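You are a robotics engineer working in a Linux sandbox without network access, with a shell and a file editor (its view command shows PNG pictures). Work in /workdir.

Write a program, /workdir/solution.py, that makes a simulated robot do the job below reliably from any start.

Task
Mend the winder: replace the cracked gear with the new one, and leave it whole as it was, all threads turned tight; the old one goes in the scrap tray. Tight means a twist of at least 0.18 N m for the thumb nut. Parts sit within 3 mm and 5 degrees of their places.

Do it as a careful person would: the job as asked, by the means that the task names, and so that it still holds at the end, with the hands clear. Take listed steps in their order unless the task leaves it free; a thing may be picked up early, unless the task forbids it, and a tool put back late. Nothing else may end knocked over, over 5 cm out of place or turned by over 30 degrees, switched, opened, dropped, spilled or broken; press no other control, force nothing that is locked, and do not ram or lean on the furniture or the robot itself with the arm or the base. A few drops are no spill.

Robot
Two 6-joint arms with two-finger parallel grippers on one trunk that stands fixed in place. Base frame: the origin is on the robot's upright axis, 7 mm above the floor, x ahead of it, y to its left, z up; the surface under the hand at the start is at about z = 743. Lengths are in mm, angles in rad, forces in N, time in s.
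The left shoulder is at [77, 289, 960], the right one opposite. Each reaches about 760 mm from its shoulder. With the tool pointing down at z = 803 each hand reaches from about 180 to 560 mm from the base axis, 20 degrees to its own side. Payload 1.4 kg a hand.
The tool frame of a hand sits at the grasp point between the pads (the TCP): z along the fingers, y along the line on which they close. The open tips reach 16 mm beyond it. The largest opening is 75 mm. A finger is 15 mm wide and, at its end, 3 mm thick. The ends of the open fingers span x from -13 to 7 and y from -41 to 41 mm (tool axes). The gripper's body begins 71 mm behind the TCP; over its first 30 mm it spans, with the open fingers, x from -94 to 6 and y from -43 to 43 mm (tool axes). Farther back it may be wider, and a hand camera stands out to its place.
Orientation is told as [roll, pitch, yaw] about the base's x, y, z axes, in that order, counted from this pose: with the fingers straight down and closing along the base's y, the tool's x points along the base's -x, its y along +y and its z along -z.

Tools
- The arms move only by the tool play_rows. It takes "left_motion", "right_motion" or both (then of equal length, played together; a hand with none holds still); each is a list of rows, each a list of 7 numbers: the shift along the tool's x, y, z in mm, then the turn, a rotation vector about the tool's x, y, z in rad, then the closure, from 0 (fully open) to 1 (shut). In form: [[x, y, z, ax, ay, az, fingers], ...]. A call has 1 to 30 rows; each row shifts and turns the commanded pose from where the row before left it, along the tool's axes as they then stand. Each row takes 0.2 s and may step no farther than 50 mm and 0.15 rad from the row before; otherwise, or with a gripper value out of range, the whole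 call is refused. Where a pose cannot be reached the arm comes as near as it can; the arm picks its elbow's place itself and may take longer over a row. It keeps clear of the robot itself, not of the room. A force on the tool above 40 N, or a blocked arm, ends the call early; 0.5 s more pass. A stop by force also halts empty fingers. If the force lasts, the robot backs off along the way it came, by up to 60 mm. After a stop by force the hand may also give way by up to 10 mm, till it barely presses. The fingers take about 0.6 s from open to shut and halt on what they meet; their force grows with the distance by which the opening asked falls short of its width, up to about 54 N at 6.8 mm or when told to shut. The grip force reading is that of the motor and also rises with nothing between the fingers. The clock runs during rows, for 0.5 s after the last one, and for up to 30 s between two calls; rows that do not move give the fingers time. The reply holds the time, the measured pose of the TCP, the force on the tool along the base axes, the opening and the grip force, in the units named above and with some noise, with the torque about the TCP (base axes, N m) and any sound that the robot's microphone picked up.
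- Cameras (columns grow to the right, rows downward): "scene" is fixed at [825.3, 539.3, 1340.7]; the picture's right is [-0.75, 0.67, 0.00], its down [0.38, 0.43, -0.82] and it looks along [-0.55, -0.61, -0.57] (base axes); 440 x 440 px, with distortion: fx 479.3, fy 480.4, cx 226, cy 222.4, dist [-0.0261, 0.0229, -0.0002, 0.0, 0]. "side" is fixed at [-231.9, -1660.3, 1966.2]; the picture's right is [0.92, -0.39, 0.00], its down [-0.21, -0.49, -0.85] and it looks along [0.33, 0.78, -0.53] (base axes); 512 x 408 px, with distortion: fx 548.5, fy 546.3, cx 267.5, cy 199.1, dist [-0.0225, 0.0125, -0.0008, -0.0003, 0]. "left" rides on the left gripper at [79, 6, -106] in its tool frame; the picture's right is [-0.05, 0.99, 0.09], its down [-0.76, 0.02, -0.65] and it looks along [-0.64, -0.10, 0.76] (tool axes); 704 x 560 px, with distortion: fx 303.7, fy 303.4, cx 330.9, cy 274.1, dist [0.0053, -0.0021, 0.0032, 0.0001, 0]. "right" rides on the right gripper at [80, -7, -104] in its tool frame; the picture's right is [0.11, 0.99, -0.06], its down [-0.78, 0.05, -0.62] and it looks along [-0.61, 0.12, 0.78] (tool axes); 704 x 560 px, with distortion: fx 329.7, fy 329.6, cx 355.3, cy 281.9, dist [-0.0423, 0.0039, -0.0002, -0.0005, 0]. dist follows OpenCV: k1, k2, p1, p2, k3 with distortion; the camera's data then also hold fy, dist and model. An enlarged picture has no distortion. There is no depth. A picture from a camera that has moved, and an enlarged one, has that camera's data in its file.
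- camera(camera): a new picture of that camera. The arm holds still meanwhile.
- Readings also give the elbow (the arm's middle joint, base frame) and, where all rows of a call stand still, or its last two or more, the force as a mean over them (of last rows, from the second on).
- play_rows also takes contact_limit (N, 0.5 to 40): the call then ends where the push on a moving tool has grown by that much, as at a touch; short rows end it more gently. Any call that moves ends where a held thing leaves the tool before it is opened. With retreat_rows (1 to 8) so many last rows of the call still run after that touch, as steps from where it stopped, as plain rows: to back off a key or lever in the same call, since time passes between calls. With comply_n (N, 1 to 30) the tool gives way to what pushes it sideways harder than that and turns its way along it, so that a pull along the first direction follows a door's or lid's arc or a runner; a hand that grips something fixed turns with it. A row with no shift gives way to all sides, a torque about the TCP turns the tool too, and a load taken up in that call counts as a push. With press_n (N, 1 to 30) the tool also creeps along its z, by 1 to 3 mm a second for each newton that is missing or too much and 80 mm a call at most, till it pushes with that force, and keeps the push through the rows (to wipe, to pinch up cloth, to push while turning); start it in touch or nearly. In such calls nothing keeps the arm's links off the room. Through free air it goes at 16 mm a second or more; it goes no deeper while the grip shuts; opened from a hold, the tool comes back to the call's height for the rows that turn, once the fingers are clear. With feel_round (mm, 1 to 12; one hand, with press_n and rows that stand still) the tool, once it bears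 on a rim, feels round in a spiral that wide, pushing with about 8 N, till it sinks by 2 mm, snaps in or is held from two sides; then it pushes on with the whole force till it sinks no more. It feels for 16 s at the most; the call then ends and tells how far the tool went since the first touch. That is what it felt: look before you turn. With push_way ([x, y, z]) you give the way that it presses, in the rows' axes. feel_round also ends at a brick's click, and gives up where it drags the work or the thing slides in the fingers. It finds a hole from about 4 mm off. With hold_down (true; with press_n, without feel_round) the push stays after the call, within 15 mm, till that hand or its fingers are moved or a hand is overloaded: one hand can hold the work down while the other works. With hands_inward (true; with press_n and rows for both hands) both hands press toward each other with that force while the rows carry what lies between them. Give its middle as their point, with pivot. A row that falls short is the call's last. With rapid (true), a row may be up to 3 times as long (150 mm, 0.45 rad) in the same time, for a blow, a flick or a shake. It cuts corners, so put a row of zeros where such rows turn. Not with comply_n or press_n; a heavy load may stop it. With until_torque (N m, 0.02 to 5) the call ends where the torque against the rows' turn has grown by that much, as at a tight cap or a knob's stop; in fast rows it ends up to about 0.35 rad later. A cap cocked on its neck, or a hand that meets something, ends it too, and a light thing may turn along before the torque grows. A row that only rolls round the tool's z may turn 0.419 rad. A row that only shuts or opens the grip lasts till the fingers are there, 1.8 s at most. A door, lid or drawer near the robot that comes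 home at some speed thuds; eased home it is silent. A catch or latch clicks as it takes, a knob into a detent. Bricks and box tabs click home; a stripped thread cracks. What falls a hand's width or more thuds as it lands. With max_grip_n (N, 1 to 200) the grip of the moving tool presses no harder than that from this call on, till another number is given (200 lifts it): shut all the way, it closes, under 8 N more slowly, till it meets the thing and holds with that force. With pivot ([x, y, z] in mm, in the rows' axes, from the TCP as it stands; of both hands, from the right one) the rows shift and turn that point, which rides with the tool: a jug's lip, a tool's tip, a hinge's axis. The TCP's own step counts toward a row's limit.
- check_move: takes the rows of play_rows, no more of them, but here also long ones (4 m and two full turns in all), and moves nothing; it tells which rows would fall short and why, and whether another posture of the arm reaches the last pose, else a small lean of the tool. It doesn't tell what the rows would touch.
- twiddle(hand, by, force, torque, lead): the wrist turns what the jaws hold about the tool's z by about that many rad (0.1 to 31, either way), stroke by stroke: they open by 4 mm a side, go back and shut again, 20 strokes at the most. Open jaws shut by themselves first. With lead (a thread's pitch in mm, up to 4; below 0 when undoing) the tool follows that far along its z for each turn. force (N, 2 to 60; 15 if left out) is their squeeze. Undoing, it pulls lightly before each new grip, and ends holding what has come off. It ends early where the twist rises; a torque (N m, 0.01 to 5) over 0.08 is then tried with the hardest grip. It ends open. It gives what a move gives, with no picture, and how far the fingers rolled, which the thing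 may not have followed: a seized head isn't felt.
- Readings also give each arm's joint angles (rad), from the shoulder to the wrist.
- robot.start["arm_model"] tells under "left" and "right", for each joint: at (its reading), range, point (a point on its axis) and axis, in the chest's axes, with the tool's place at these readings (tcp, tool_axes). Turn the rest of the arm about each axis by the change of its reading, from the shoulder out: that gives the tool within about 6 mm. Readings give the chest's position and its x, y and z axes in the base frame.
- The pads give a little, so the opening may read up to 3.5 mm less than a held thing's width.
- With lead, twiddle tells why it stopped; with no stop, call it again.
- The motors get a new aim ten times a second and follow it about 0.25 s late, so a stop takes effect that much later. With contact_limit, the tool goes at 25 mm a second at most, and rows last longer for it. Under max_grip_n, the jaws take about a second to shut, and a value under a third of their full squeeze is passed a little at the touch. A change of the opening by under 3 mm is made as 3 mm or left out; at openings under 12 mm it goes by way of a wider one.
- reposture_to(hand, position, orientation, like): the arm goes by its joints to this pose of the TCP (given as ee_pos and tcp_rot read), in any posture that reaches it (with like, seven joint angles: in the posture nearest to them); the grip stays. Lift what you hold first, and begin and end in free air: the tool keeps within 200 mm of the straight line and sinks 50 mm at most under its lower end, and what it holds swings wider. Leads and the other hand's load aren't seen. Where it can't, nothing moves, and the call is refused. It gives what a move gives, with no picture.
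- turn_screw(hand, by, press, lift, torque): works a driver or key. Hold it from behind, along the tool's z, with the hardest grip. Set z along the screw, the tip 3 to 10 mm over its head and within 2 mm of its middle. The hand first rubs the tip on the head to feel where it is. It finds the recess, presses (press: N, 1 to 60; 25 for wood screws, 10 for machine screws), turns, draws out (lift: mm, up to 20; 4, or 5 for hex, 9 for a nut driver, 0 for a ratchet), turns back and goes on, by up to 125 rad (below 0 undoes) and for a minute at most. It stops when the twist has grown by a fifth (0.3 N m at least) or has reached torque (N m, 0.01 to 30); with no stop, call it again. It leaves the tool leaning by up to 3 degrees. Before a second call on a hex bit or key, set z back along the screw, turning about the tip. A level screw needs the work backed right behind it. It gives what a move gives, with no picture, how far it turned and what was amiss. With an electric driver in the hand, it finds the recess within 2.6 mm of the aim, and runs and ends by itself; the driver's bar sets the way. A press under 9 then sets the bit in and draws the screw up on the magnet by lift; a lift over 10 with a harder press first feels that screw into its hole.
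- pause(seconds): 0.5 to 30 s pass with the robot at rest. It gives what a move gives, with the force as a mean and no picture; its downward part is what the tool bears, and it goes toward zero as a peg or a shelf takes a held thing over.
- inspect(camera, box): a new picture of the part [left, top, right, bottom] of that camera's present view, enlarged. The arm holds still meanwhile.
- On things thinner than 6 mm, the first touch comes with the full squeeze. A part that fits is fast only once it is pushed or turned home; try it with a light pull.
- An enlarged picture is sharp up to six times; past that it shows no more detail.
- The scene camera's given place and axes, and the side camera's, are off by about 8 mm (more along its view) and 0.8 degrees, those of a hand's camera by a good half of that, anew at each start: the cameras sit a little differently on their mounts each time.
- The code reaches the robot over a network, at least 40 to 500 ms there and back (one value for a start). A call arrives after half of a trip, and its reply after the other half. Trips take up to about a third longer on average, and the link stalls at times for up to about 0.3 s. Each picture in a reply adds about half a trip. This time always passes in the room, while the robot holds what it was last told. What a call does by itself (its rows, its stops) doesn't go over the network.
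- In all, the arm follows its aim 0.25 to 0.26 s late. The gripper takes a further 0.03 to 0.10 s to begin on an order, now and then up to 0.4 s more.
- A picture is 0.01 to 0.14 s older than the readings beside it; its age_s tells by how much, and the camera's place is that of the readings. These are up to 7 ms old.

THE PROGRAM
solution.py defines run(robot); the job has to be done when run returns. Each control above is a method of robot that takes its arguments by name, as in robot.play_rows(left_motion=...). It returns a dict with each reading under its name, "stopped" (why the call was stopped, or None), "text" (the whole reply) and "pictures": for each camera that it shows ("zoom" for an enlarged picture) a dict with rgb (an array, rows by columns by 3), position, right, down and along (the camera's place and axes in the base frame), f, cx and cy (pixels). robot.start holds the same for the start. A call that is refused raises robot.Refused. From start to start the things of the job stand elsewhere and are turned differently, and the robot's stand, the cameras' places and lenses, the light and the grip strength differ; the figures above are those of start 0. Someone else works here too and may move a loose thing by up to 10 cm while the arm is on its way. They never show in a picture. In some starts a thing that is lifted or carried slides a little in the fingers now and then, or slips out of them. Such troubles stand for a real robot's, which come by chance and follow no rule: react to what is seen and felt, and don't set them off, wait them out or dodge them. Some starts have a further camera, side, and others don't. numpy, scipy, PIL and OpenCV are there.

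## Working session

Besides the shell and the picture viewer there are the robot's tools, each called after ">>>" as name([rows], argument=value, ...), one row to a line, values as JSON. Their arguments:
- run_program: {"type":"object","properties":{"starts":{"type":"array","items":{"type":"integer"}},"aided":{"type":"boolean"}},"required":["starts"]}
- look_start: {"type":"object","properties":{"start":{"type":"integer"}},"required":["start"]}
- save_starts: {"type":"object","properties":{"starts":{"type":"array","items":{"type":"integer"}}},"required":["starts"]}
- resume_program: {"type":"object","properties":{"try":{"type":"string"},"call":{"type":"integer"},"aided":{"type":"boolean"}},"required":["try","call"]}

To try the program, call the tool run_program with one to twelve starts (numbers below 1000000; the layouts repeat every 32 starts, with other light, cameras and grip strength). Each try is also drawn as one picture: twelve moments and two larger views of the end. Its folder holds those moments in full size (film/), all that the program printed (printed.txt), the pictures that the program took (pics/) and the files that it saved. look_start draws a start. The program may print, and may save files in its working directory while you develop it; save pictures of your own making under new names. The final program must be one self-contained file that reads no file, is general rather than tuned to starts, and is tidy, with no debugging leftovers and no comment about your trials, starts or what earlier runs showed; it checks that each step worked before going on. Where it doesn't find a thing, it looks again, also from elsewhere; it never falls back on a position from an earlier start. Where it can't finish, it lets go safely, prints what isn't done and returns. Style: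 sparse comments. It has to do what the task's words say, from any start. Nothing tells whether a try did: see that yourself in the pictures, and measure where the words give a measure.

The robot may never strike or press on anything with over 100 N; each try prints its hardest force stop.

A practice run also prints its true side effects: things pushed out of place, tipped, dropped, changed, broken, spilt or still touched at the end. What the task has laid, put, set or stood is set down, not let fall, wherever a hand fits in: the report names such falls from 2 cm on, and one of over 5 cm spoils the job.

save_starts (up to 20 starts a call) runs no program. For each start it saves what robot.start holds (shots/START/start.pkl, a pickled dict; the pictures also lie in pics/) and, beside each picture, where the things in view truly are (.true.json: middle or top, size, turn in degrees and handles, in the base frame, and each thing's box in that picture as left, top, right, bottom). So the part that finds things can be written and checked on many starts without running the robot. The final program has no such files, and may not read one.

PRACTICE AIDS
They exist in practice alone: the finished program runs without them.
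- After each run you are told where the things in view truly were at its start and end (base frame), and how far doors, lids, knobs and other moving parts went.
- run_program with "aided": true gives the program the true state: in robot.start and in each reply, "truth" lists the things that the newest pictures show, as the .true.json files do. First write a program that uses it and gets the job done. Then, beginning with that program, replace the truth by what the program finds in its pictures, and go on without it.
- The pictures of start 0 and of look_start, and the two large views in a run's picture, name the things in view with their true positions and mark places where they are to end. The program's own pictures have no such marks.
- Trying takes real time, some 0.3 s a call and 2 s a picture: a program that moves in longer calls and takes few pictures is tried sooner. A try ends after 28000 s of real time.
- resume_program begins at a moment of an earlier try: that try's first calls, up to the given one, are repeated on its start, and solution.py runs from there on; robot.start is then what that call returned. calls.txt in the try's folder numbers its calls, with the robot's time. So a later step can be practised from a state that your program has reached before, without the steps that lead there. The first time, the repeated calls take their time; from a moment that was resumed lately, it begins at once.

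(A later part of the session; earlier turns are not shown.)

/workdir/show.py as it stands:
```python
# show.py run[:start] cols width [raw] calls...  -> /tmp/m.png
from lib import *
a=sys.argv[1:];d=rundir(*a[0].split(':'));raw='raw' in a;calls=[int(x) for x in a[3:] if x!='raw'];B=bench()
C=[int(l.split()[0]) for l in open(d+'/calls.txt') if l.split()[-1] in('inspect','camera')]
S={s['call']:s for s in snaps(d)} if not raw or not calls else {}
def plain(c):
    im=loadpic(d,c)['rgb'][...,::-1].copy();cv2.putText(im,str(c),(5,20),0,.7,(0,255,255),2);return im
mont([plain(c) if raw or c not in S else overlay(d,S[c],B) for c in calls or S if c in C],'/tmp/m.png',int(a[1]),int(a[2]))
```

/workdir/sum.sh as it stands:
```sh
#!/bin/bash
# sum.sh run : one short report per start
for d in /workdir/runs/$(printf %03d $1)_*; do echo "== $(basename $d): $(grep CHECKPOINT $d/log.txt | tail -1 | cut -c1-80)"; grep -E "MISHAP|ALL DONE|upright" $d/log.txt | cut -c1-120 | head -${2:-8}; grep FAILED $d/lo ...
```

>>> run_program(starts=[65,66,68,69,70,71,72,73,74,76,77,79], aided=true)

```text
start 65: the program ran to its end; ended at 1448 s after 626 calls; force stops 0; side effects: none; picture: runs/024_start65/film.png
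truly, at the start (base frame, mm): wool winder base middle [452.0, -223.0, 796.0], turned -68.0 degrees; large gear middle [442.0, -198.0, 787.0], turned -68.0 degrees; new gear middle [547.0, -363.0, 767.0], turned -84.0 degrees; gear bridge middle [452.0, -223.0, 788.0], turned -68.0 degrees; crank middle [441.0, -198.0, 813.0], turned -68.0 degrees; winding cone middle [472.0, -274.0, 837.0], turned -68.0 degrees; thumb nut middle [413.0, -129.0, 802.0], turned -68.0 degrees; cracked gear middle [475.0, -273.0, 787.0], turned -68.0 degrees; scrap tray top [306.0, 84.0, 755.0], turned -57.0 degrees; scrap tray middle [306.0, 84.0, 765.0], turned -57.0 degrees; fabric swatch middle [372.0, 270.0, 751.0], its own corners [[279.0, 259.0, 751.0], [334.0, 190.0, 751.0], [462.0, 283.0, 751.0], [408.0, 352.0, 751.0]], 100% lying open; empty bobbin middle [502.0, 205.0, 761.0], turned -55.0 degrees; leaflet middle [612.0, -77.0, 884.0], turned -55.0 degrees; empty bobbin middle [475.0, 245.0, 761.0], turned -55.0 degrees; bobbin tray middle [519.0, 217.0, 757.0], turned -55.0 degrees; thread tension dial middle [682.0, 54.0, 1021.0], turned to 41.1 degrees (shut 0.0, open 110.0)
truly, at the end (base frame, mm): wool winder base middle [451.0, -223.0, 796.0], turned -68.0 degrees; large gear middle [440.0, -198.0, 787.0], turned -68.0 degrees; new gear middle [472.0, -273.0, 787.0], turned -65.0 degrees; gear bridge middle [451.0, -223.0, 788.0], turned -68.0 degrees; crank middle [440.0, -198.0, 813.0], turned -68.0 degrees; winding cone middle [472.0, -273.0, 837.0], turned -64.0 degrees; thumb nut middle [412.0, -129.0, 802.0], turned 82.0 degrees; cracked gear middle [312.0, 86.0, 771.0], turned -12.0 degrees; scrap tray top [306.0, 84.0, 755.0], turned -57.0 degrees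; fabric swatch middle [298.0, 377.0, 752.0], its own corners [[204.0, 380.0, 752.0], [248.0, 303.0, 753.0], [389.0, 375.0, 752.0], [347.0, 451.0, 752.0]], 100% lying open; fabric swatch middle [372.0, 270.0, 751.0], its own corners [[279.0, 259.0, 751.0], [334.0, 190.0, 751.0], [462.0, 283.0, 751.0], [408.0, 352.0, 751.0]], 100% lying open; tailor chalk middle [421.0, 439.0, 754.0], turned 7.0 degrees; thimble middle [506.0, 354.0, 761.0], turned -26.0 degrees; empty bobbin middle [475.0, 245.0, 761.0], turned -55.0 degrees; thread spool middle [539.0, 509.0, 789.0], turned 150.0 degrees; thread spool middle [565.0, 466.0, 789.0], turned -25.0 degrees
truly, parts that move: thread tension dial turns from 0 (shut) to 110 (open) degrees: 41.1 at the start, 41.1 to 41.1 on the way, 41.1 at the end; needle position dial turns from 0 (shut) to 48 (open) degrees: 24 at the start, 24 to 24 on the way, 24 at the end; sewing pedal turns from 0 (shut) to 12 (open) degrees: -0 at the start, -0 to -0 on the way, -0 at the end

start 66: the program ran to its end; ended at 1293 s after 556 calls; force stops 0; side effects: none; picture: runs/024_start66/film.png
truly, at the start (base frame, mm): wool winder base middle [476.0, -54.0, 792.0], turned -84.0 degrees; large gear middle [473.0, -27.0, 783.0], turned -84.0 degrees; new gear middle [521.0, -261.0, 763.0], turned -74.0 degrees; gear bridge middle [476.0, -54.0, 784.0], turned -84.0 degrees; crank middle [473.0, -27.0, 809.0], turned -84.0 degrees; winding cone middle [482.0, -109.0, 833.0], turned -84.0 degrees; thumb nut middle [466.0, 47.0, 798.0], turned -84.0 degrees; cracked gear middle [485.0, -108.0, 783.0], turned -84.0 degrees; scrap tray top [516.0, 230.0, 751.0], turned -90.0 degrees; scrap tray middle [516.0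, 230.0, 761.0], turned -90.0 degrees
truly, at the end (base frame, mm): wool winder base middle [476.0, -53.0, 792.0], turned -84.0 degrees; large gear middle [473.0, -27.0, 783.0], turned -84.0 degrees; new gear middle [482.0, -107.0, 783.0], turned -83.0 degrees; gear bridge middle [475.0, -53.0, 784.0], turned -84.0 degrees; crank middle [472.0, -27.0, 809.0], turned -84.0 degrees; winding cone middle [482.0, -107.0, 833.0], turned -83.0 degrees; thumb nut middle [465.0, 48.0, 798.0], turned 75.0 degrees; cracked gear middle [518.0, 230.0, 767.0], turned -46.0 degrees; scrap tray top [516.0, 230.0, 751.0], turned -90.0 degrees; scrap tray middle [516.0, 230.0, 761.0], turned -90.0 degrees; felt pen middle [645.0, -428.0, 753.0], turned 7.0 degrees
truly, parts that move: stitch length dial turns from 0 (shut) to 200 (open) degrees: 100 at the start, 100 to 100 on the way, 100 at the end; stitch selector dial turns from 0 (shut) to 180 (open) degrees: 60 at the start, 60 to 60 on the way, 60 at the end; reverse lever slides from 0 (shut) to 20 (open) mm: -0 at the start, -0 to -0 on the way, -0 at the end; thread tension dial turns from 0 (shut) to 110 (open) degrees: 41.1 at the start, 41.1 to 41.1 on the way, 41.1 at the end; sewing pedal turns from 0 (shut) to 12 (open) degrees: -0 at the start, -0 to -0 on the way, -0 at the end

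start 68: the program ran to its end; ended at 1392 s after 569 calls; force stops 0; side effects: none; picture: runs/024_start68/film.png
truly, at the start (base frame, mm): wool winder base middle [446.0, -27.0, 794.0], turned -45.0 degrees; large gear middle [427.0, -8.0, 785.0], turned -45.0 degrees; new gear middle [687.0, -202.0, 765.0], turned -46.0 degrees; gear bridge middle [446.0, -27.0, 786.0], turned -45.0 degrees; crank middle [426.0, -8.0, 811.0], turned -45.0 degrees; winding cone middle [484.0, -66.0, 835.0], turned -45.0 degrees; thumb nut middle [374.0, 45.0, 800.0], turned -45.0 degrees; cracked gear middle [487.0, -64.0, 785.0], turned -45.0 degrees; scrap tray top [316.0, 164.0, 753.0], turned -41.0 degrees; scrap tray middle [316.0, 164.0, 763.0], turned -41.0 degrees; fabric swatch middle [352.0, 380.0, 749.0], its own corners [[262.0, 353.0, 749.0], [328.0, 294.0, 749.0], [439.0, 408.0, 749.0], [373.0, 467.0, 749.0]], 100% lying open; leaflet middle [647.0, 78.0, 881.0], turned -46.0 degrees; empty bobbin middle [491.0, 337.0, 759.0], turned -46.0 degrees; bobbin middle [524.0, 303.0, 759.0], turned -46.0 degrees; empty bobbin middle [457.0, 372.0, 759.0], turned -46.0 degrees
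truly, at the end (base frame, mm): wool winder base middle [446.0, -26.0, 794.0], turned -45.0 degrees; large gear middle [427.0, -7.0, 785.0], turned -45.0 degrees; new gear middle [484.0, -65.0, 785.0], turned -43.0 degrees; gear bridge middle [446.0, -26.0, 786.0], turned -46.0 degrees; crank middle [427.0, -6.0, 811.0], turned -45.0 degrees; winding cone middle [484.0, -65.0, 835.0], turned -40.0 degrees; thumb nut middle [374.0, 46.0, 800.0], turned 13.0 degrees; cracked gear middle [319.0, 163.0, 769.0], turned -41.0 degrees; scrap tray top [316.0, 164.0, 753.0], turned -41.0 degrees; fabric swatch middle [352.0, 380.0, 749.0], its own corners [[262.0, 353.0, 749.0], [328.0, 294.0, 749.0], [439.0, 408.0, 749.0], [373.0, 467.0, 749.0]], 100% lying open; fabric swatch middle [261.0, 472.0, 750.0], its own corners [[168.0, 460.0, 750.0], [224.0, 391.0, 751.0], [351.0, 486.0, 749.0], [296.0, 554.0, 749.0]], 100% lying open; empty bobbin middle [457.0, 372.0, 759.0], turned -46.0 degrees; tailor chalk middle [361.0, 562.0, 752.0], turned 13.0 degrees; empty bobbin middle [491.0, 337.0, 759.0], turned -46.0 degrees; scrap tray middle [316.0, 164.0, 763.0], turned -41.0 degrees; bobbin tray middle [506.0, 352.0, 755.0], turned -46.0 degrees
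truly, parts that move: bobbin cover slides from 0 (shut) to 32 (open) mm: 0 at the start, 0 to 0 on the way, 0 at the end

start 69: the program ran to its end; ended at 1311 s after 549 calls; force stops 0; side effects: none; picture: runs/024_start69/film.png
truly, at the start (base frame, mm): wool winder base middle [451.0, -74.0, 797.0], turned -104.0 degrees; large gear middle [458.0, -48.0, 788.0], turned -104.0 degrees; new gear middle [463.0, -320.0, 768.0], turned -73.0 degrees; gear bridge middle [451.0, -74.0, 788.0], turned -104.0 degrees; crank middle [457.0, -48.0, 813.0], turned -104.0 degrees; winding cone middle [437.0, -127.0, 837.0], turned -104.0 degrees; thumb nut middle [476.0, 25.0, 802.0], turned -104.0 degrees; cracked gear middle [440.0, -128.0, 788.0], turned -104.0 degrees; scrap tray top [473.0, 261.0, 755.0], turned -75.0 degrees; scrap tray middle [473.0, 261.0, 765.0], turned -75.0 degrees; pen cap middle [577.0, -452.0, 758.0], turned -51.0 degrees
truly, at the end (base frame, mm): wool winder base middle [450.0, -73.0, 797.0], turned -104.0 degrees; large gear middle [457.0, -47.0, 788.0], turned -103.0 degrees; new gear middle [437.0, -126.0, 788.0], turned -109.0 degrees; gear bridge middle [451.0, -73.0, 788.0], turned -104.0 degrees; crank middle [457.0, -47.0, 813.0], turned -103.0 degrees; winding cone middle [437.0, -126.0, 837.0], turned -109.0 degrees; thumb nut middle [474.0, 26.0, 802.0], turned 23.0 degrees; cracked gear middle [477.0, 262.0, 772.0], turned -75.0 degrees; scrap tray top [473.0, 261.0, 755.0], turned -75.0 degrees; scrap tray middle [473.0, 261.0, 765.0], turned -75.0 degrees; pen cap middle [577.0, -452.0, 758.0], turned -51.0 degrees; felt pen middle [624.0, -414.0, 757.0], turned -51.0 degrees; sewing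 pedal middle [645.0, -596.0, 788.0], turned to -0.0 degrees (shut 0.0, open 12.0)
truly, parts that move: sewing pedal turns from 0 (shut) to 12 (open) degrees: -0 at the start, -0 to -0 on the way, -0 at the end; bobbin cover slides from 0 (shut) to 32 (open) mm: 0 at the start, 0 to 0 on the way, 0 at the end; stitch length dial turns from 0 (shut) to 200 (open) degrees: 100 at the start, 100 to 100 on the way, 100 at the end; stitch width dial turns from 0 (shut) to 88 (open) degrees: 0 at the start, 0 to 0 on the way, 0 at the end; needle position dial turns from 0 (shut) to 48 (open) degrees: 24 at the start, 24 to 24 on the way, 24 at the end; thread tension dial turns from 0 (shut) to 110 (open) degrees: 41.1 at the start, 41.1 to 41.1 on the way, 41.1 at the end; power switch slides from 0 (shut) to 9 (open) mm: -0 at the start, -0 to -0 on the way, -0 at the end

start 70: the program ran to its end; ended at 554 s after 198 calls; force stops 0; side effects: none; picture: runs/024_start70/film.png
truly, at the start (base frame, mm): wool winder base middle [471.0, 57.0, 795.0], turned -42.0 degrees; large gear middle [451.0, 75.0, 786.0], turned -42.0 degrees; new gear middle [610.0, -103.0, 766.0], turned -35.0 degrees; gear bridge middle [471.0, 57.0, 786.0], turned -42.0 degrees; crank middle [451.0, 75.0, 811.0], turned -42.0 degrees; winding cone middle [512.0, 21.0, 835.0], turned -42.0 degrees; thumb nut middle [395.0, 125.0, 800.0], turned -42.0 degrees; cracked gear middle [514.0, 23.0, 786.0], turned -42.0 degrees; scrap tray top [320.0, 217.0, 753.0], turned -34.0 degrees; scrap tray middle [320.0, 217.0, 763.0], turned -34.0 degrees; leaflet middle [651.0, 169.0, 882.0], turned -42.0 degrees; fabric swatch middle [336.0, 451.0, 750.0], its own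 corners [[248.0, 418.0, 750.0], [317.0, 363.0, 750.0], [421.0, 484.0, 750.0], [351.0, 539.0, 750.0]], 100% lying open; bobbin middle [513.0, 386.0, 759.0], turned -42.0 degrees; empty bobbin middle [477.0, 418.0, 759.0], turned -42.0 degrees; empty bobbin middle [441.0, 450.0, 759.0], turned -42.0 degrees; bobbin tray middle [492.0, 433.0, 755.0], turned -42.0 degrees
truly, at the end (base frame, mm): wool winder base middle [471.0, 57.0, 795.0], turned -41.0 degrees; large gear middle [451.0, 75.0, 786.0], turned -42.0 degrees; new gear middle [610.0, -103.0, 766.0], turned -35.0 degrees; gear bridge middle [471.0, 57.0, 786.0], turned -41.0 degrees; crank middle [333.0, 38.0, 769.0], turned -139.0 degrees; winding cone middle [278.0, 118.0, 793.0], turned -48.0 degrees; thumb nut middle [350.0, 331.0, 759.0], turned -35.0 degrees; cracked gear middle [514.0, 23.0, 786.0], turned -41.0 degrees; scrap tray top [320.0, 217.0, 753.0], turned -34.0 degrees; scrap tray middle [320.0, 217.0, 763.0], turned -34.0 degrees; fabric swatch middle [336.0, 451.0, 750.0], its own corners [[248.0, 418.0, 750.0], [317.0, 363.0, 750.0], [421.0, 484.0, 750.0], [351.0, 539.0, 750.0]], 100% lying open; empty bobbin middle [441.0, 450.0, 759.0], turned -42.0 degrees; empty bobbin middle [477.0, 418.0, 759.0], turned -42.0 degrees; bobbin middle [513.0, 386.0, 759.0], turned -42.0 degrees; bobbin tray middle [492.0, 433.0, 755.0], turned -42.0 degrees; bobbin middle [469.0, 482.0, 759.0], turned -42.0 degrees
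truly, parts that move: bobbin cover slides from 0 (shut) to 32 (open) mm: 0 at the start, 0 to 0 on the way, 0 at the end; reverse lever slides from 0 (shut) to 20 (open) mm: -0 at the start, -0 to -0 on the way, -0 at the end; stitch length dial turns from 0 (shut) to 200 (open) degrees: 100 at the start, 100 to 100 on the way, 100 at the end; thread take-up lever slides from 0 (shut) to 34 (open) mm: 0 at the start, 0 to 0 on the way, 0 at the end; needle position dial turns from 0 (shut) to 48 (open) degrees: 24 at the start, 24 to 24 on the way, 24 at the end; needle bar slides from 0 (shut) to 26 (open) mm: 0 at the start, 0 to 0 on the way, 0 at the end

start 71: the program ran to its end; ended at 1387 s after 551 calls; force stops 0; side effects: winder cone is still touched; picture: runs/024_start71/film.png
truly, at the start (base frame, mm): wool winder base middle [440.0, -82.0, 787.0], turned -39.0 degrees; large gear middle [419.0, -66.0, 778.0], turned -39.0 degrees; new gear middle [633.0, -223.0, 758.0], turned -94.0 degrees; gear bridge middle [440.0, -82.0, 779.0], turned -39.0 degrees; crank middle [419.0, -66.0, 804.0], turned -39.0 degrees; winding cone middle [483.0, -117.0, 828.0], turned -39.0 degrees; thumb nut middle [361.0, -19.0, 793.0], turned -39.0 degrees; cracked gear middle [485.0, -114.0, 778.0], turned -39.0 degrees; scrap tray top [279.0, 155.0, 746.0], turned -40.0 degrees; scrap tray middle [279.0, 155.0, 756.0], turned -40.0 degrees; fabric swatch middle [375.0, 345.0, 742.0], its own corners [[283.0, 325.0, 742.0], [345.0, 261.0, 742.0], [464.0, 367.0, 742.0], [403.0, 430.0, 742.0]], 100% lying open; leaflet middle [648.0, 23.0, 874.0], turned -50.0 degrees; bobbin middle [541.0, 257.0, 752.0], turned -50.0 degrees; empty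 bobbin middle [511.0, 293.0, 752.0], turned -50.0 degrees; empty bobbin middle [480.0, 330.0, 752.0], turned -50.0 degrees; bobbin tray middle [527.0, 306.0, 748.0], turned -50.0 degrees
truly, at the end (base frame, mm): wool winder base middle [440.0, -82.0, 787.0], turned -39.0 degrees; large gear middle [419.0, -66.0, 778.0], turned -44.0 degrees; new gear middle [483.0, -117.0, 778.0], turned -29.0 degrees; gear bridge middle [441.0, -82.0, 779.0], turned -39.0 degrees; crank middle [419.0, -66.0, 804.0], turned -45.0 degrees; winding cone middle [499.0, -94.0, 832.0], turned -49.0 degrees; thumb nut middle [361.0, -18.0, 793.0], turned 42.0 degrees; cracked gear middle [281.0, 157.0, 762.0], turned 4.0 degrees; scrap tray top [279.0, 155.0, 746.0], turned -40.0 degrees; leaflet middle [648.0, 23.0, 874.0], turned -50.0 degrees; fabric swatch middle [291.0, 444.0, 743.0], its own corners [[198.0, 438.0, 743.0], [248.0, 366.0, 744.0], [382.0, 452.0, 743.0], [332.0, 523.0, 742.0]], 100% lying open; fabric swatch middle [375.0, 345.0, 742.0], its own corners [[283.0, 325.0, 742.0], [345.0, 261.0, 742.0], [464.0, 367.0, 742.0], [403.0, 430.0, 742.0]], 100% lying open; tailor chalk middle [351.0, 578.0, 745.0], turned 27.0 degrees; empty bobbin middle [480.0, 330.0, 752.0], turned -50.0 degrees; scrap tray middle [279.0, 155.0, 756.0], turned -40.0 degrees; tailor chalk middle [420.0, 550.0, 745.0], turned -30.0 degrees

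start 72: the program ran to its end; ended at 1190 s after 521 calls; force stops 0; side effects: none; picture: runs/024_start72/film.png
truly, at the start (base frame, mm): wool winder base middle [461.0, 3.0, 796.0], turned -99.0 degrees; large gear middle [465.0, 30.0, 787.0], turned -99.0 degrees; new gear middle [455.0, -267.0, 767.0], turned -69.0 degrees; gear bridge middle [461.0, 3.0, 787.0], turned -99.0 degrees; crank middle [465.0, 30.0, 812.0], turned -99.0 degrees; winding cone middle [453.0, -51.0, 836.0], turned -99.0 degrees; thumb nut middle [476.0, 104.0, 801.0], turned -99.0 degrees; cracked gear middle [456.0, -51.0, 787.0], turned -99.0 degrees; scrap tray top [510.0, 274.0, 754.0], turned -66.0 degrees; scrap tray middle [510.0, 274.0, 764.0], turned -66.0 degrees; leaflet middle [687.0, -55.0, 883.0], turned -89.0 degrees; felt pen middle [607.0, -362.0, 756.0], turned -32.0 degrees
truly, at the end (base frame, mm): wool winder base middle [461.0, 4.0, 796.0], turned -99.0 degrees; large gear middle [465.0, 31.0, 787.0], turned -99.0 degrees; new gear middle [453.0, -50.0, 787.0], turned -102.0 degrees; gear bridge middle [462.0, 5.0, 787.0], turned -99.0 degrees; crank middle [465.0, 31.0, 812.0], turned -98.0 degrees; winding cone middle [452.0, -50.0, 836.0], turned -104.0 degrees; thumb nut middle [477.0, 105.0, 801.0], turned 51.0 degrees; cracked gear middle [511.0, 274.0, 771.0], turned -66.0 degrees; scrap tray top [510.0, 274.0, 754.0], turned -66.0 degrees; scrap tray middle [510.0, 274.0, 764.0], turned -66.0 degrees; pen cap middle [574.0, -414.0, 758.0], turned -32.0 degrees; felt pen middle [607.0, -362.0, 756.0], turned -32.0 degrees
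truly, parts that move: stitch length dial turns from 0 (shut) to 200 (open) degrees: 100 at the start, 100 to 100 on the way, 100 at the end; needle position dial turns from 0 (shut) to 48 (open) degrees: 24 at the start, 24 to 24 on the way, 24 at the end; thread tension dial turns from 0 (shut) to 110 (open) degrees: 41.1 at the start, 41.1 to 41.1 on the way, 41.1 at the end; sewing pedal turns from 0 (shut) to 12 (open) degrees: -0 at the start, -0 to -0 on the way, -0 at the end

start 73: the program ran to its end; ended at 1497 s after 545 calls; force stops 0; side effects: none; picture: runs/024_start73/film.png
truly, at the start (base frame, mm): wool winder base middle [465.0, 7.0, 805.0], turned -97.0 degrees; large gear middle [468.0, 34.0, 796.0], turned -97.0 degrees; new gear middle [486.0, -252.0, 776.0], turned -55.0 degrees; gear bridge middle [465.0, 7.0, 797.0], turned -97.0 degrees; crank middle [468.0, 34.0, 822.0], turned -97.0 degrees; winding cone middle [459.0, -48.0, 846.0], turned -97.0 degrees; thumb nut middle [477.0, 108.0, 811.0], turned -97.0 degrees; cracked gear middle [462.0, -48.0, 796.0], turned -97.0 degrees; scrap tray top [528.0, 228.0, 764.0], turned -85.0 degrees; scrap tray middle [528.0, 228.0, 774.0], turned -85.0 degrees; leaflet middle [678.0, -76.0, 892.0], turned -91.0 degrees
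truly, at the end (base frame, mm): wool winder base middle [465.0, 8.0, 805.0], turned -97.0 degrees; large gear middle [468.0, 34.0, 796.0], turned -97.0 degrees; new gear middle [458.0, -47.0, 796.0], turned -100.0 degrees; gear bridge middle [465.0, 8.0, 797.0], turned -97.0 degrees; crank middle [468.0, 34.0, 822.0], turned -97.0 degrees; winding cone middle [459.0, -47.0, 846.0], turned -102.0 degrees; thumb nut middle [477.0, 109.0, 811.0], turned -166.0 degrees; cracked gear middle [533.0, 230.0, 780.0], turned -40.0 degrees; scrap tray top [528.0, 228.0, 764.0], turned -85.0 degrees; scrap tray middle [528.0, 228.0, 774.0], turned -85.0 degrees; pen cap middle [574.0, -482.0, 767.0], turned -18.0 degrees; felt pen middle [592.0, -423.0, 766.0], turned -18.0 degrees
truly, parts that move: stitch length dial turns from 0 (shut) to 200 (open) degrees: 100 at the start, 100 to 100 on the way, 100 at the end; stitch selector dial turns from 0 (shut) to 180 (open) degrees: 60 at the start, 60 to 60 on the way, 60 at the end; reverse lever slides from 0 (shut) to 20 (open) mm: -0 at the start, -0 to -0 on the way, -0 at the end; thread tension dial turns from 0 (shut) to 110 (open) degrees: 41.1 at the start, 41.1 to 41.1 on the way, 41.1 at the end; accessory drawer slides from 0 (shut) to 95 (open) mm: 0 at the start, 0 to 0 on the way, 0 at the end; sewing pedal turns from 0 (shut) to 12 (open) degrees: -0 at the start, -0 to -0 on the way, -0 at the end

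start 74: the program ran to its end; ended at 1579 s after 581 calls; force stops 0; side effects: none; picture: runs/024_start74/film.png
truly, at the start (base frame, mm): wool winder base middle [389.0, -90.0, 790.0], turned -70.0 degrees; large gear middle [379.0, -64.0, 781.0], turned -70.0 degrees; new gear middle [552.0, -296.0, 761.0], turned -71.0 degrees; gear bridge middle [389.0, -90.0, 782.0], turned -70.0 degrees; crank middle [379.0, -64.0, 807.0], turned -70.0 degrees; winding cone middle [408.0, -141.0, 831.0], turned -70.0 degrees; thumb nut middle [353.0, 6.0, 796.0], turned -70.0 degrees; cracked gear middle [411.0, -140.0, 781.0], turned -70.0 degrees; scrap tray top [282.0, 138.0, 749.0], turned -53.0 degrees; scrap tray middle [282.0, 138.0, 759.0], turned -53.0 degrees; leaflet middle [596.0, -24.0, 878.0], turned -56.0 degrees; fabric swatch middle [361.0, 327.0, 745.0], its own corners [[268.0, 317.0, 745.0], [321.0, 247.0, 745.0], [452.0, 338.0, 745.0], [398.0, 409.0, 745.0]], 100% lying open; empty bobbin middle [490.0, 260.0, 755.0], turned -56.0 degrees; empty bobbin middle [463.0, 300.0, 755.0], turned -56.0 degrees; bobbin tray middle [507.0, 272.0, 751.0], turned -56.0 degrees; thread tension dial middle [667.0, 107.0, 1015.0], turned to 41.1 degrees (shut 0.0, open 110.0)
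truly, at the end (base frame, mm): wool winder base middle [389.0, -89.0, 790.0], turned -70.0 degrees; large gear middle [379.0, -64.0, 781.0], turned -70.0 degrees; new gear middle [407.0, -141.0, 781.0], turned -69.0 degrees; gear bridge middle [388.0, -89.0, 782.0], turned -70.0 degrees; crank middle [379.0, -63.0, 807.0], turned -70.0 degrees; winding cone middle [407.0, -141.0, 831.0], turned -69.0 degrees; thumb nut middle [354.0, 7.0, 796.0], turned 139.0 degrees; scrap tray top [282.0, 138.0, 749.0], turned -53.0 degrees; fabric swatch middle [289.0, 435.0, 746.0], its own corners [[195.0, 439.0, 746.0], [237.0, 362.0, 747.0], [380.0, 432.0, 746.0], [338.0, 509.0, 745.0]], 100% lying open; fabric swatch middle [361.0, 327.0, 745.0], its own corners [[268.0, 317.0, 745.0], [321.0, 247.0, 745.0], [452.0, 338.0, 745.0], [398.0, 409.0, 745.0]], 100% lying open; thimble middle [440.0, 388.0, 755.0], turned -100.0 degrees; empty bobbin middle [463.0, 300.0, 755.0], turned -56.0 degrees; bobbin middle [498.0, 324.0, 755.0], turned -56.0 degrees; ruler middle [248.0, 615.0, 746.0], turned 35.0 degrees; scrap tray middle [282.0, 138.0, 759.0], turned -53.0 degrees; empty bobbin middle [490.0, 260.0, 755.0], turned -56.0 degrees
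truly, parts that move: thread tension dial turns from 0 (shut) to 110 (open) degrees: 41.1 at the start, 41.1 to 41.1 on the way, 41.1 at the end; thread take-up lever slides from 0 (shut) to 34 (open) mm: 0 at the start, 0 to 0 on the way, 0 at the end; bobbin cover slides from 0 (shut) to 32 (open) mm: 0 at the start, 0 to 0 on the way, 0 at the end; stitch selector dial turns from 0 (shut) to 180 (open) degrees: 60 at the start, 60 to 60 on the way, 60 at the end

start 76: the program ran to its end; ended at 1814 s after 717 calls; force stops 0; side effects: none; picture: runs/024_start76/film.png
truly, at the start (base frame, mm): wool winder base middle [366.0, 5.0, 786.0], turned -46.0 degrees; large gear middle [347.0, 25.0, 777.0], turned -46.0 degrees; new gear middle [615.0, -103.0, 757.0], turned -36.0 degrees; gear bridge middle [366.0, 5.0, 778.0], turned -46.0 degrees; crank middle [347.0, 24.0, 803.0], turned -46.0 degrees; winding cone middle [404.0, -34.0, 827.0], turned -46.0 degrees; thumb nut middle [295.0, 78.0, 792.0], turned -46.0 degrees; cracked gear middle [406.0, -32.0, 777.0], turned -46.0 degrees; scrap tray top [254.0, 195.0, 745.0], turned -41.0 degrees; scrap tray middle [254.0, 195.0, 755.0], turned -41.0 degrees; leaflet middle [566.0, 157.0, 874.0], turned -46.0 degrees; thread take-up lever middle [568.0, 320.0, 1013.0], slid to 0.0 (shut 0.0, open 34.0); thread tension dial middle [612.0, 298.0, 1011.0], turned to 41.1 degrees (shut 0.0, open 110.0); needle position dial middle [673.0, 236.0, 1011.0], turned to 24.0 degrees (shut 0.0, open 48.0); bobbin middle [443.0, 383.0, 751.0], turned -46.0 degrees; empty bobbin middle [410.0, 418.0, 751.0], turned -46.0 degrees
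truly, at the end (base frame, mm): wool winder base middle [365.0, 6.0, 786.0], turned -46.0 degrees; large gear middle [346.0, 25.0, 777.0], turned -46.0 degrees; new gear middle [403.0, -34.0, 777.0], turned -44.0 degrees; gear bridge middle [365.0, 6.0, 778.0], turned -46.0 degrees; crank middle [346.0, 25.0, 803.0], turned -45.0 degrees; winding cone middle [403.0, -34.0, 827.0], turned 139.0 degrees; thumb nut middle [293.0, 79.0, 792.0], turned 36.0 degrees; cracked gear middle [256.0, 195.0, 761.0], turned 3.0 degrees; scrap tray top [254.0, 195.0, 745.0], turned -41.0 degrees; fabric swatch middle [271.0, 460.0, 741.0], its own corners [[181.0, 434.0, 741.0], [247.0, 375.0, 741.0], [358.0, 488.0, 741.0], [293.0, 547.0, 741.0]], 100% lying open; empty bobbin middle [377.0, 452.0, 751.0], turned -46.0 degrees; empty bobbin middle [410.0, 418.0, 751.0], turned -46.0 degrees; bobbin middle [406.0, 482.0, 751.0], turned -46.0 degrees; bobbin tray middle [425.0, 432.0, 747.0], turned -46.0 degrees; scrap tray middle [254.0, 195.0, 755.0], turned -41.0 degrees; bobbin middle [443.0, 383.0, 751.0], turned -46.0 degrees
truly, parts that move: thread take-up lever slides from 0 (shut) to 34 (open) mm: 0 at the start, 0 to 0 on the way, 0 at the end; thread tension dial turns from 0 (shut) to 110 (open) degrees: 41.1 at the start, 41.1 to 41.1 on the way, 41.1 at the end; needle position dial turns from 0 (shut) to 48 (open) degrees: 24 at the start, 24 to 24 on the way, 24 at the end; stitch length dial turns from 0 (shut) to 200 (open) degrees: 100 at the start, 100 to 100 on the way, 100 at the end; stitch selector dial turns from 0 (shut) to 180 (open) degrees: 60 at the start, 60 to 60 on the way, 60 at the end

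start 77: the program ran to its end; ended at 1515 s after 540 calls; force stops 0; side effects: none; picture: runs/024_start77/film.png
truly, at the start (base frame, mm): wool winder base middle [383.0, -115.0, 801.0], turned -73.0 degrees; large gear middle [375.0, -89.0, 792.0], turned -73.0 degrees; new gear middle [507.0, -309.0, 772.0], turned -61.0 degrees; gear bridge middle [383.0, -115.0, 793.0], turned -73.0 degrees; crank middle [374.0, -89.0, 818.0], turned -73.0 degrees; winding cone middle [399.0, -167.0, 842.0], turned -73.0 degrees; thumb nut middle [352.0, -18.0, 807.0], turned -73.0 degrees; cracked gear middle [402.0, -166.0, 792.0], turned -73.0 degrees; scrap tray top [275.0, 116.0, 760.0], turned -68.0 degrees; scrap tray middle [275.0, 116.0, 770.0], turned -68.0 degrees; leaflet middle [582.0, -19.0, 888.0], turned -58.0 degrees; bobbin middle [510.0, 228.0, 765.0], turned -58.0 degrees; empty bobbin middle [484.0, 268.0, 765.0], turned -58.0 degrees; fabric swatch middle [357.0, 339.0, 756.0], its own corners [[264.0, 332.0, 756.0], [315.0, 260.0, 756.0], [448.0, 348.0, 756.0], [397.0, 419.0, 756.0]], 100% lying open; empty bobbin middle [459.0, 309.0, 765.0], turned -58.0 degrees; bobbin cover middle [623.0, 131.0, 827.0], slid to 0.0 (shut 0.0, open 32.0)
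truly, at the end (base frame, mm): wool winder base middle [383.0, -114.0, 801.0], turned -73.0 degrees; large gear middle [375.0, -89.0, 792.0], turned -72.0 degrees; new gear middle [399.0, -167.0, 792.0], turned -74.0 degrees; gear bridge middle [383.0, -115.0, 793.0], turned -73.0 degrees; crank middle [375.0, -89.0, 818.0], turned -72.0 degrees; winding cone middle [400.0, -167.0, 842.0], turned -74.0 degrees; thumb nut middle [353.0, -17.0, 807.0], turned 133.0 degrees; cracked gear middle [275.0, 116.0, 776.0], turned -24.0 degrees; scrap tray top [275.0, 116.0, 760.0], turned -68.0 degrees; fabric swatch middle [288.0, 449.0, 757.0], its own corners [[195.0, 456.0, 757.0], [235.0, 377.0, 758.0], [379.0, 443.0, 756.0], [340.0, 521.0, 756.0]], 100% lying open; fabric swatch middle [357.0, 339.0, 756.0], its own corners [[264.0, 332.0, 756.0], [315.0, 260.0, 756.0], [448.0, 348.0, 756.0], [397.0, 419.0, 756.0]], 100% lying open; empty bobbin middle [459.0, 309.0, 765.0], turned -58.0 degrees; empty bobbin middle [484.0, 268.0, 765.0], turned -58.0 degrees; scrap tray middle [275.0, 116.0, 770.0], turned -68.0 degrees; bobbin tray middle [502.0, 279.0, 762.0], turned -58.0 degrees; bobbin middle [520.0, 291.0, 765.0], turned -58.0 degrees
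truly, parts that move: bobbin cover slides from 0 (shut) to 32 (open) mm: 0 at the start, 0 to 0 on the way, 0 at the end; thread take-up lever slides from 0 (shut) to 34 (open) mm: 0 at the start, 0 to 0 on the way, 0 at the end; sewing pedal turns from 0 (shut) to 12 (open) degrees: -0 at the start, -0 to -0 on the way, -0 at the end

start 79: the program ran to its end; ended at 1291 s after 521 calls; force stops 0; side effects: none; picture: runs/024_start79/film.png
truly, at the start (base frame, mm): wool winder base middle [469.0, -36.0, 802.0], turned -79.0 degrees; large gear middle [464.0, -10.0, 793.0], turned -79.0 degrees; new gear middle [585.0, -205.0, 773.0], turned -101.0 degrees; gear bridge middle [469.0, -36.0, 793.0], turned -79.0 degrees; crank middle [463.0, -10.0, 818.0], turned -79.0 degrees; winding cone middle [479.0, -90.0, 842.0], turned -79.0 degrees; thumb nut middle [449.0, 64.0, 807.0], turned -79.0 degrees; cracked gear middle [483.0, -89.0, 793.0], turned -79.0 degrees; scrap tray top [558.0, 287.0, 760.0], turned -77.0 degrees; scrap tray middle [558.0, 287.0, 770.0], turned -77.0 degrees
truly, at the end (base frame, mm): wool winder base middle [469.0, -36.0, 802.0], turned -79.0 degrees; large gear middle [464.0, -9.0, 793.0], turned -79.0 degrees; new gear middle [479.0, -89.0, 793.0], turned -79.0 degrees; gear bridge middle [468.0, -35.0, 793.0], turned -79.0 degrees; crank middle [464.0, -9.0, 819.0], turned -79.0 degrees; winding cone middle [480.0, -90.0, 842.0], turned -79.0 degrees; thumb nut middle [449.0, 65.0, 807.0], turned 26.0 degrees; cracked gear middle [564.0, 288.0, 777.0], turned -32.0 degrees; scrap tray top [558.0, 287.0, 760.0], turned -77.0 degrees; scrap tray middle [558.0, 287.0, 770.0], turned -77.0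 degrees; fabric swatch middle [647.0, 431.0, 757.0], its own corners [[558.0, 463.0, 757.0], [575.0, 376.0, 757.0], [733.0, 400.0, 757.0], [716.0, 487.0, 757.0]], 100% lying open; felt pen middle [663.0, -317.0, 763.0], turned 48.0 degrees
truly, parts that move: stitch length dial turns from 0 (shut) to 200 (open) degrees: 100 at the start, 100 to 100 on the way, 100 at the end; sewing pedal turns from 0 (shut) to 12 (open) degrees: -0 at the start, -0 to -0 on the way, -0 at the end; needle position dial turns from 0 (shut) to 48 (open) degrees: 24 at the start, 24 to 24 on the way, 24 at the end; thread tension dial turns from 0 (shut) to 110 (open) degrees: 41.1 at the start, 41.1 to 41.1 on the way, 41.1 at the end
```

```bash
cd /workdir; ./sum.sh 24 8 | cut -c1-170 | head -70; wc -l /tmp/mc0.txt; grep -c '!!!' /tmp/mc0.txt
```

```text
== 024_start65: [626] CHECKPOINT take the hands clear 2301 1448.4
[271] MISHAP the new gear isn't seen
[275] MISHAP the new gear isn't seen
[278] MISHAP the new gear isn't seen
[312] MISHAP the bridge isn't seen
[360] MISHAP the fingers don't get round the bridge
[626] ALL DONE
== 024_start66: [556] CHECKPOINT take the hands clear 2045 1293.3
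[476] MISHAP the crank isn't seen
[556] ALL DONE
== 024_start68: [569] CHECKPOINT take the hands clear 2159 1392.0
[569] ALL DONE
== 024_start69: [549] CHECKPOINT take the hands clear 2201 1310.5
[549] ALL DONE
== 024_start70: [198] CHECKPOINT take off the thumb nut 870 553.6
 in make_room raise Trouble(f"there is no room to move the {thing.name}") <run_path>.Trouble: there is no room to move the bridge
== 024_start71: [514] CHECKPOINT put back the crank 2111 1327.0
[533] MISHAP the cone isn't seen
[536] MISHAP the cone isn't seen
[539] MISHAP the cone isn't seen
[542] MISHAP the cone isn't seen
[545] MISHAP the cone isn't seen
[548] MISHAP the cone isn't seen
[551] MISHAP the cone isn't seen
~~~~~~^^^^^^^ File "solution.py", line 1774, in persist raise Trouble(mishap) from mishap <run_path>.Trouble: the cone isn't seen
== 024_start72: [521] CHECKPOINT take the hands clear 1895 1190.5
[521] ALL DONE
== 024_start73: [545] CHECKPOINT take the hands clear 2234 1496.4
[247] MISHAP the scrap tray isn't seen
[545] ALL DONE
== 024_start74: [581] CHECKPOINT take the hands clear 2435 1579.0
[61] MISHAP something is in the way of the cone
[270] MISHAP the new gear isn't seen
[581] ALL DONE
== 024_start76: [717] CHECKPOINT take the hands clear 2682 1813.6
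[380] MISHAP the fingers don't get round the thumb nut
[405] MISHAP the fingers don't get round the thumb nut
[430] MISHAP the fingers don't get round the thumb nut
[493] MISHAP the thumb nut doesn't go on
[717] ALL DONE
== 024_start77: [540] CHECKPOINT take the hands clear 2305 1514.6
[540] ALL DONE
== 024_start79: [521] CHECKPOINT take the hands clear 2038 1291.3
[521] ALL DONE
102 /tmp/mc0.txt
6
```

```bash
cd /workdir && awk '/CHECKPOINT put back the crank/{p=1} p' runs/024_start71/log.txt | cut -c1-230 | head -50; tail -c 500 runs/024_start71/log.txt
```

```text
[514] CHECKPOINT put back the crank 2111 1327.0
[516] LOOK left scrap tray True M 0.87 [-2.9 3.7 -3.7 0.9 -0.8 0.7] [-278.1 85.8 -1.7] y178.8 t1.1 TRUE [-274 83 0] y-1 t0
[517] LOOK right cracked gear True M 0.48 [1.4 -3. -1.3 -0. 0.1 0. ] [-271.2 83.4 4.7] y43.1 t0.3 TRUE [-274 86 4] y43 t0
[518] LOOK right cone True M 0.61 [-0.1 -4.2 -2.2 -0.3 0.2 -0.4] [-145.6 105. -0.7] y7.2 t0.6 TRUE [-145 105 0] y7 t0
[521] LOOK right cone True M 0.54 [0.4 -4.9 -2.1 -0.3 -0. -0.4] [-144.8 104.8 -0.5] y7.2 t0.5 TRUE [-145 105 0] y7 t0
[521] reach miss [-2.45 6.05 56.3 0.03 0.17 0.42]
[523] LOOK right cone True M 0.66 [-0.5 0.6 0.1 0.2 -0.3 0.1] [-145.6 105. -0.4] y7.3 t0.1 TRUE [-145 105 0] y7 t0
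[523] reach miss [0.22 -1.33 -2.56 -0.59 0.53 -0.12]
[525] LOOK right cone True M 0.68 [-1. 0.9 -0.3 0. 0. -0.8] [-146.9 105. -0.7] y6.5 t0.1 TRUE [-145 105 0] y7 t0
[525] reach miss [1.23 -1.72 -0.84 -0.11 0.11 0.49]
[527] LOOK right cone True M 0.68 [1. -0.4 0.5 -0. 0. 0.9] [-145.9 105.3 -0.2] y7.4 t0.1 TRUE [-145 105 0] y7 t0
[527] reach miss [-0.87 0.67 -1.11 -0.19 0.03 -0.99]
[529] lift 0 [0.88 0.45 1.97 0.31 -0.27 -0.09]
[530] LOOK right cone True M 0.64 [-0.6 0.3 -0.1 -0. -0.1 0.7] [-147.1 104. 15.7] y8.0 t0.6 TRUE [-147 104 15] y7 t0
[532] LOOK right cone False W 0.59 [-0.8 2.7 1.3 0.2 0.1 0.1] M 0.13 [-4.6 -2.3 -5.2 0.5 0.7 -1.7] [47.7 18.4 77.8] y0.6 t3.9 TRUE [52 28 41] y-10 t10
[533] LOOK right cone False W 0.60 [0.4 0.1 -0.2 0.1 0.2 -0.1] M 0.19 [-3.5 -2.2 -1.7 -1.7 3.3 1.8] [47.8 18.6 77.7] y0.6 t3.9 TRUE [52 28 41] y-10 t10
[533] MISHAP the cone isn't seen
[535] LOOK right cone False W 0.58 [-0.2 0.1 0.5 -0. 0.1 -0. ] M 0.13 [-4.5 -2. -4.8 0.9 0.4 -1.1] [47.9 18.4 77.8] y0.5 t3.9 TRUE [52 28 41] y-10 t10
[536] LOOK right cone False W 0.58 [0.3 0.2 -0.2 0. 0.2 0. ] M 0.18 [-3.9 -2.2 -1.7 -1.8 3.5 1.6] [47.9 18.6 77.7] y0.5 t3.9 TRUE [52 28 41] y-10 t10
[536] MISHAP the cone isn't seen
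[538] LOOK right cone False W 0.58 [-0.3 -0.1 0. -0.1 0.1 -0.1] M 0.15 [-4.9 -2.6 -5.2 0.4 0.9 -3.7] [48. 18.3 77.9] y0.5 t3.8 TRUE [52 28 41] y-10 t10
[539] LOOK right cone False W 0.60 [0.4 0.1 -0.3 0. 0.2 0. ] M 0.19 [-1.6 -0.8 -2. -1.4 2.6 0.8] [48.1 18.5 77.7] y0.5 t3.9 TRUE [52 28 41] y-10 t10
[539] MISHAP the cone isn't seen
[541] LOOK right cone False W 0.59 [-0.2 0. 0.2 -0.1 0. -0.1] M 0.15 [-4.8 -2.6 -5.4 0.2 0.9 -5.3] [48.6 18.1 77.9] y0.5 t3.7 TRUE [53 28 41] y-10 t10
[542] LOOK right cone False W 0.59 [0.3 0.1 -0.2 0. 0.1 -0. ] M 0.19 [-1.1 -0.4 -2.2 -1.6 2. 1.3] [48.7 18.2 77.8] y0.5 t3.7 TRUE [53 28 41] y-10 t10
[542] MISHAP the cone isn't seen
[544] LOOK right cone False W 0.59 [-0.2 -0.1 -0.2 -0. 0. -0. ] M 0.09 [-0.7 0. -1.6 -1.6 1.5 4.3] [48.7 17.8 78. ] y0.4 t3.6 TRUE [53 28 41] y-10 t10
[545] LOOK right cone False W 0.59 [0.3 0.2 -0.3 -0. 0.1 -0. ] M 0.20 [-3.5 -2. -1.6 -1.8 3.1 1.9] [48.8 18. 77.8] y0.4 t3.6 TRUE [53 28 41] y-10 t10
[545] MISHAP the cone isn't seen
[547] LOOK right cone False W 0.58 [-0.2 -0.3 0.4 -0. -0. -0. ] M 0.13 [-0.3 0.2 -2.3 -1.8 1.8 4.6] [48.8 17.8 77.9] y0.4 t3.5 TRUE [53 28 41] y-10 t11
[548] LOOK right cone False W 0.59 [0.3 0.2 -0.2 0. 0.1 0. ] M 0.18 [-1.6 -0.7 -1.8 -1.7 2.4 1.2] [48.9 18. 77.8] y0.4 t3.5 TRUE [53 28 41] y-10 t10
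[548] MISHAP the cone isn't seen
[550] LOOK right cone False W 0.60 [-0.2 -0. 0.1 -0.1 0. -0. ] M 0.13 [-0.4 0.2 -2.1 -1.7 1.8 4.1] [49. 17.9 78. ] y0.4 t3.5 TRUE [53 28 41] y-10 t10
[551] LOOK right cone False W 0.59 [0.2 0.2 -0.2 0. 0.1 0. ] M 0.20 [-3.6 -2. -1.8 -2.3 3.1 2.2] [49. 18. 77.8] y0.4 t3.5 TRUE [53 28 41] y-10 t10
[551] MISHAP the cone isn't seen
[551] FAILED h raise Mishap(f"the {thing.name} isn't seen", None if thing.seated or thing is hand.held else thing) <run_path>.Mishap: the cone isn't seen The above exception was the direct cause of the following exception: Traceba
n't seen
[551] FAILED h raise Mishap(f"the {thing.name} isn't seen", None if thing.seated or thing is hand.held else thing) <run_path>.Mishap: the cone isn't seen The above exception was the direct cause of the following exception: Traceback (most recent call last): File "solution.py", line 1893, in run job.persist(*step); job.done = k + 1; checkpoint(job, name) ~~~~~~~~~~~^^^^^^^ File "solution.py", line 1774, in persist raise Trouble(mishap) from mishap <run_path>.Trouble: the cone isn't seen
```

```bash
cd /workdir && ./py show.py 24:71 3 520 530 532 533; grep -E "^\[(26[5-9]|27[0-9]|28[0-3])\]" runs/024_start65/log.txt | cut -c1-200 | head -24;  grep -E "^\[(30[5-9]|31[0-5]|35[0-9]|360)\]" runs/024_start65/log.txt | cut -c1-200 | head -30
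```

```text
[266] LOOK right new gear True W 0.66 [0.1 -2.1 1.1 -0. -0.2 -0.3] M 0.69 [-0.2 -0. 0.2 0.2 0.5 -0. ] [62. 0.2 52.4] y-0.1 t0.4 TRUE [61 0 52] y0 t1
[266] line up [2.99 -6.37 19.41 -0.03 -0.43 -0.65] [12. 47. 11. 18. 19. 19.] [8. -2. -8. 1. 2. 6.]
[268] LOOK right new gear True W 0.65 [0.2 0.8 0.2 0.1 -0.1 0.1] M 0.41 [-3.1 -2.1 2.1 -4.5 7.4 -0.1] [57.1 6.1 53.2] y0.6 t7.0 TRUE [55 9 45] y1 t13
[268] line up [6.44 0.51 20.23 -4.34 5.44 0.14] [11. 52. 15. 22. 20. 20.] [7. 3. -4. -3. 3. 7.]
[270] LOOK right new gear False W 0.62 [-0. 0.4 -0.4 0.3 -0.1 0.1] M 0.15 [4.5 3.6 2.3 -0.3 -0.3 3.8] [57.1 22.8 47.5] y1.3 t4.6 TRUE [56 22 36] y2 t22
[271] LOOK right new gear False W 0.64 [0. 0.1 -0. 0.1 -0.1 -0.1] M 0.21 [3. 1.7 1.3 -1.3 0.4 -0.6] [57. 22.9 47.5] y1.2 t4.7 TRUE [57 22 36] y2 t22
[271] MISHAP the new gear isn't seen
[274] LOOK right new gear False W 0.64 [-0.2 -1.6 -0.3 0. 0.1 -0.2] M 0.18 [2.1 1.1 1.6 -1.7 0.3 2. ] [53.3 -6.5 58.8] y1.0 t0.9 TRUE [53 -6 47] y2 t25
[275] LOOK right new gear False W 0.71 [-0. 0.1 -0. 0.1 0.1 0. ] M 0.21 [-0.8 -0.6 2.2 -1.4 2.4 -0.6] [53.3 -6.5 58.8] y1.0 t0.9 TRUE [53 -6 47] y2 t25
[275] MISHAP the new gear isn't seen
[277] LOOK right new gear False W 0.62 [-0.4 0.6 -0.5 0.1 0. 0.1] M 0.29 [-1.8 -1.4 3.2 -1.4 1.7 -0.4] [49.7 -2.5 55.3] y0.9 t1.0 TRUE [50 -2 45] y1 t20
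[278] LOOK right new gear False W 0.71 [0.1 0.2 -0.1 0. 0. -0.1] M 0.32 [-1.1 -0.9 2.9 -1.4 1.7 -0.3] [49.6 -2.3 55.2] y0.9 t1.1 TRUE [50 -2 45] y1 t20
[278] MISHAP the new gear isn't seen
[280] LOOK right new gear False W 0.64 [-0. -0.3 0.1 -0. -0. 0. ] M 0.32 [-1.9 -1.9 2.2 -3.8 4. -1.2] [51.6 -4.6 55.3] y0.8 t1.6 TRUE [51 -4 47] y1 t18
[281] LOOK right new gear True W 0.71 [0. 0.1 0.1 -0. 0.1 -0. ] M 0.36 [-1.5 -1.5 2.9 -2.9 3.5 -1.2] [52.2 -6.6 58.3] y-0.5 t5.7 TRUE [51 -4 47] y1 t18
[283] LOOK right new gear True W 0.61 [-0. -1.3 -0.1 -0.1 -0.1 -0.2] M 0.63 [-0.4 -0.7 -2.6 -5. 3.9 0.1] [57.4 -2.5 53.2] y0.4 t6.7 TRUE [56 0 49] y1 t7
[283] line up [-1.33 -3.21 -1.8 -5.1 4.31 -0.07] [10. 52. 25. 27. 17. 21.] [6. 11. -2. 1. -0. 8.]
[306] LOOK right bridge True M 0.59 [-0.1 0.6 -1.4 0.3 0.3 -0.8] [274. -24.5 -1. ] y14.3 t0.1 TRUE [273 -25 0] y16 t0
[308] LOOK right thumb nut True M 0.71 [-0.4 -1.7 -0.5 -0.3 -0.1 0.2] [-77.5 -107.7 -1.7] y-77.7 t0.6 TRUE [-77 -108 0] y-52 t0
[311] LOOK right bridge False M 0.09 [2.5 -3.2 -0.2 0. 0.1 0.4] [274.6 -24.7 0.4] y15.2 t0.5 TRUE [283 73 0] y14 t0
[312] LOOK right bridge False M 0.10 [-14.9 -15.8 -0.4 0. 0. 1.8] [274.6 -24.7 0.4] y15.2 t0.5 TRUE [283 73 0] y14 t0
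[312] MISHAP the bridge isn't seen
[315] LOOK right winder False W 0.40 [1.4 3.2 -1.7 0.3 0.2 0. ] [0. 0. 0.] y0.0 t0.0 TRUE [452 -223 751] y-68 t0
[351] LOOK right bridge True M 0.82 [0.1 1.8 -0.9 -0. 0.1 0.1] [261.2 55. -0.5] y60.4 t0.4 TRUE [262 53 0] y61 t0
[351] reach miss [-1.43 -4.34 18.75 0.05 0.11 -0.43]
[353] LOOK right bridge True M 0.81 [-1.1 -2.9 0. -0. 0. -0.3] [263.5 52.8 -0.5] y60.2 t0.4 TRUE [262 53 0] y61 t0
[353] reach miss [-0.6 3.47 0.1 0.22 0.05 0.6 ]
[355] LOOK right bridge True M 0.80 [0.2 0.7 0.3 -0.1 -0. 0.1] [262.9 53.2 -0.2] y60.2 t0.4 TRUE [262 53 0] y61 t0
[355] reach miss [-2.98 -1.29 0.03 0.15 0.37 -0.1 ]
[357] LOOK right bridge True M 0.81 [0.8 2.1 0.1 -0. -0.1 0.2] [261.2 54.7 -0.1] y60.5 t0.5 TRUE [262 53 0] y61 t0
[357] reach miss [-4.71 -2.9 0.12 -0.02 0.92 -0.44]
[359] LOOK right bridge True M 0.83 [-0.7 -3.1 -0.1 0.1 0.1 -0.3] [263.8 52.9 -0.3] y60.2 t0.4 TRUE [262 53 0] y61 t0
[359] reach miss [3.2 5.08 0.07 0.1 -0.5 0.37]
[360] MISHAP the fingers don't get round the bridge
```

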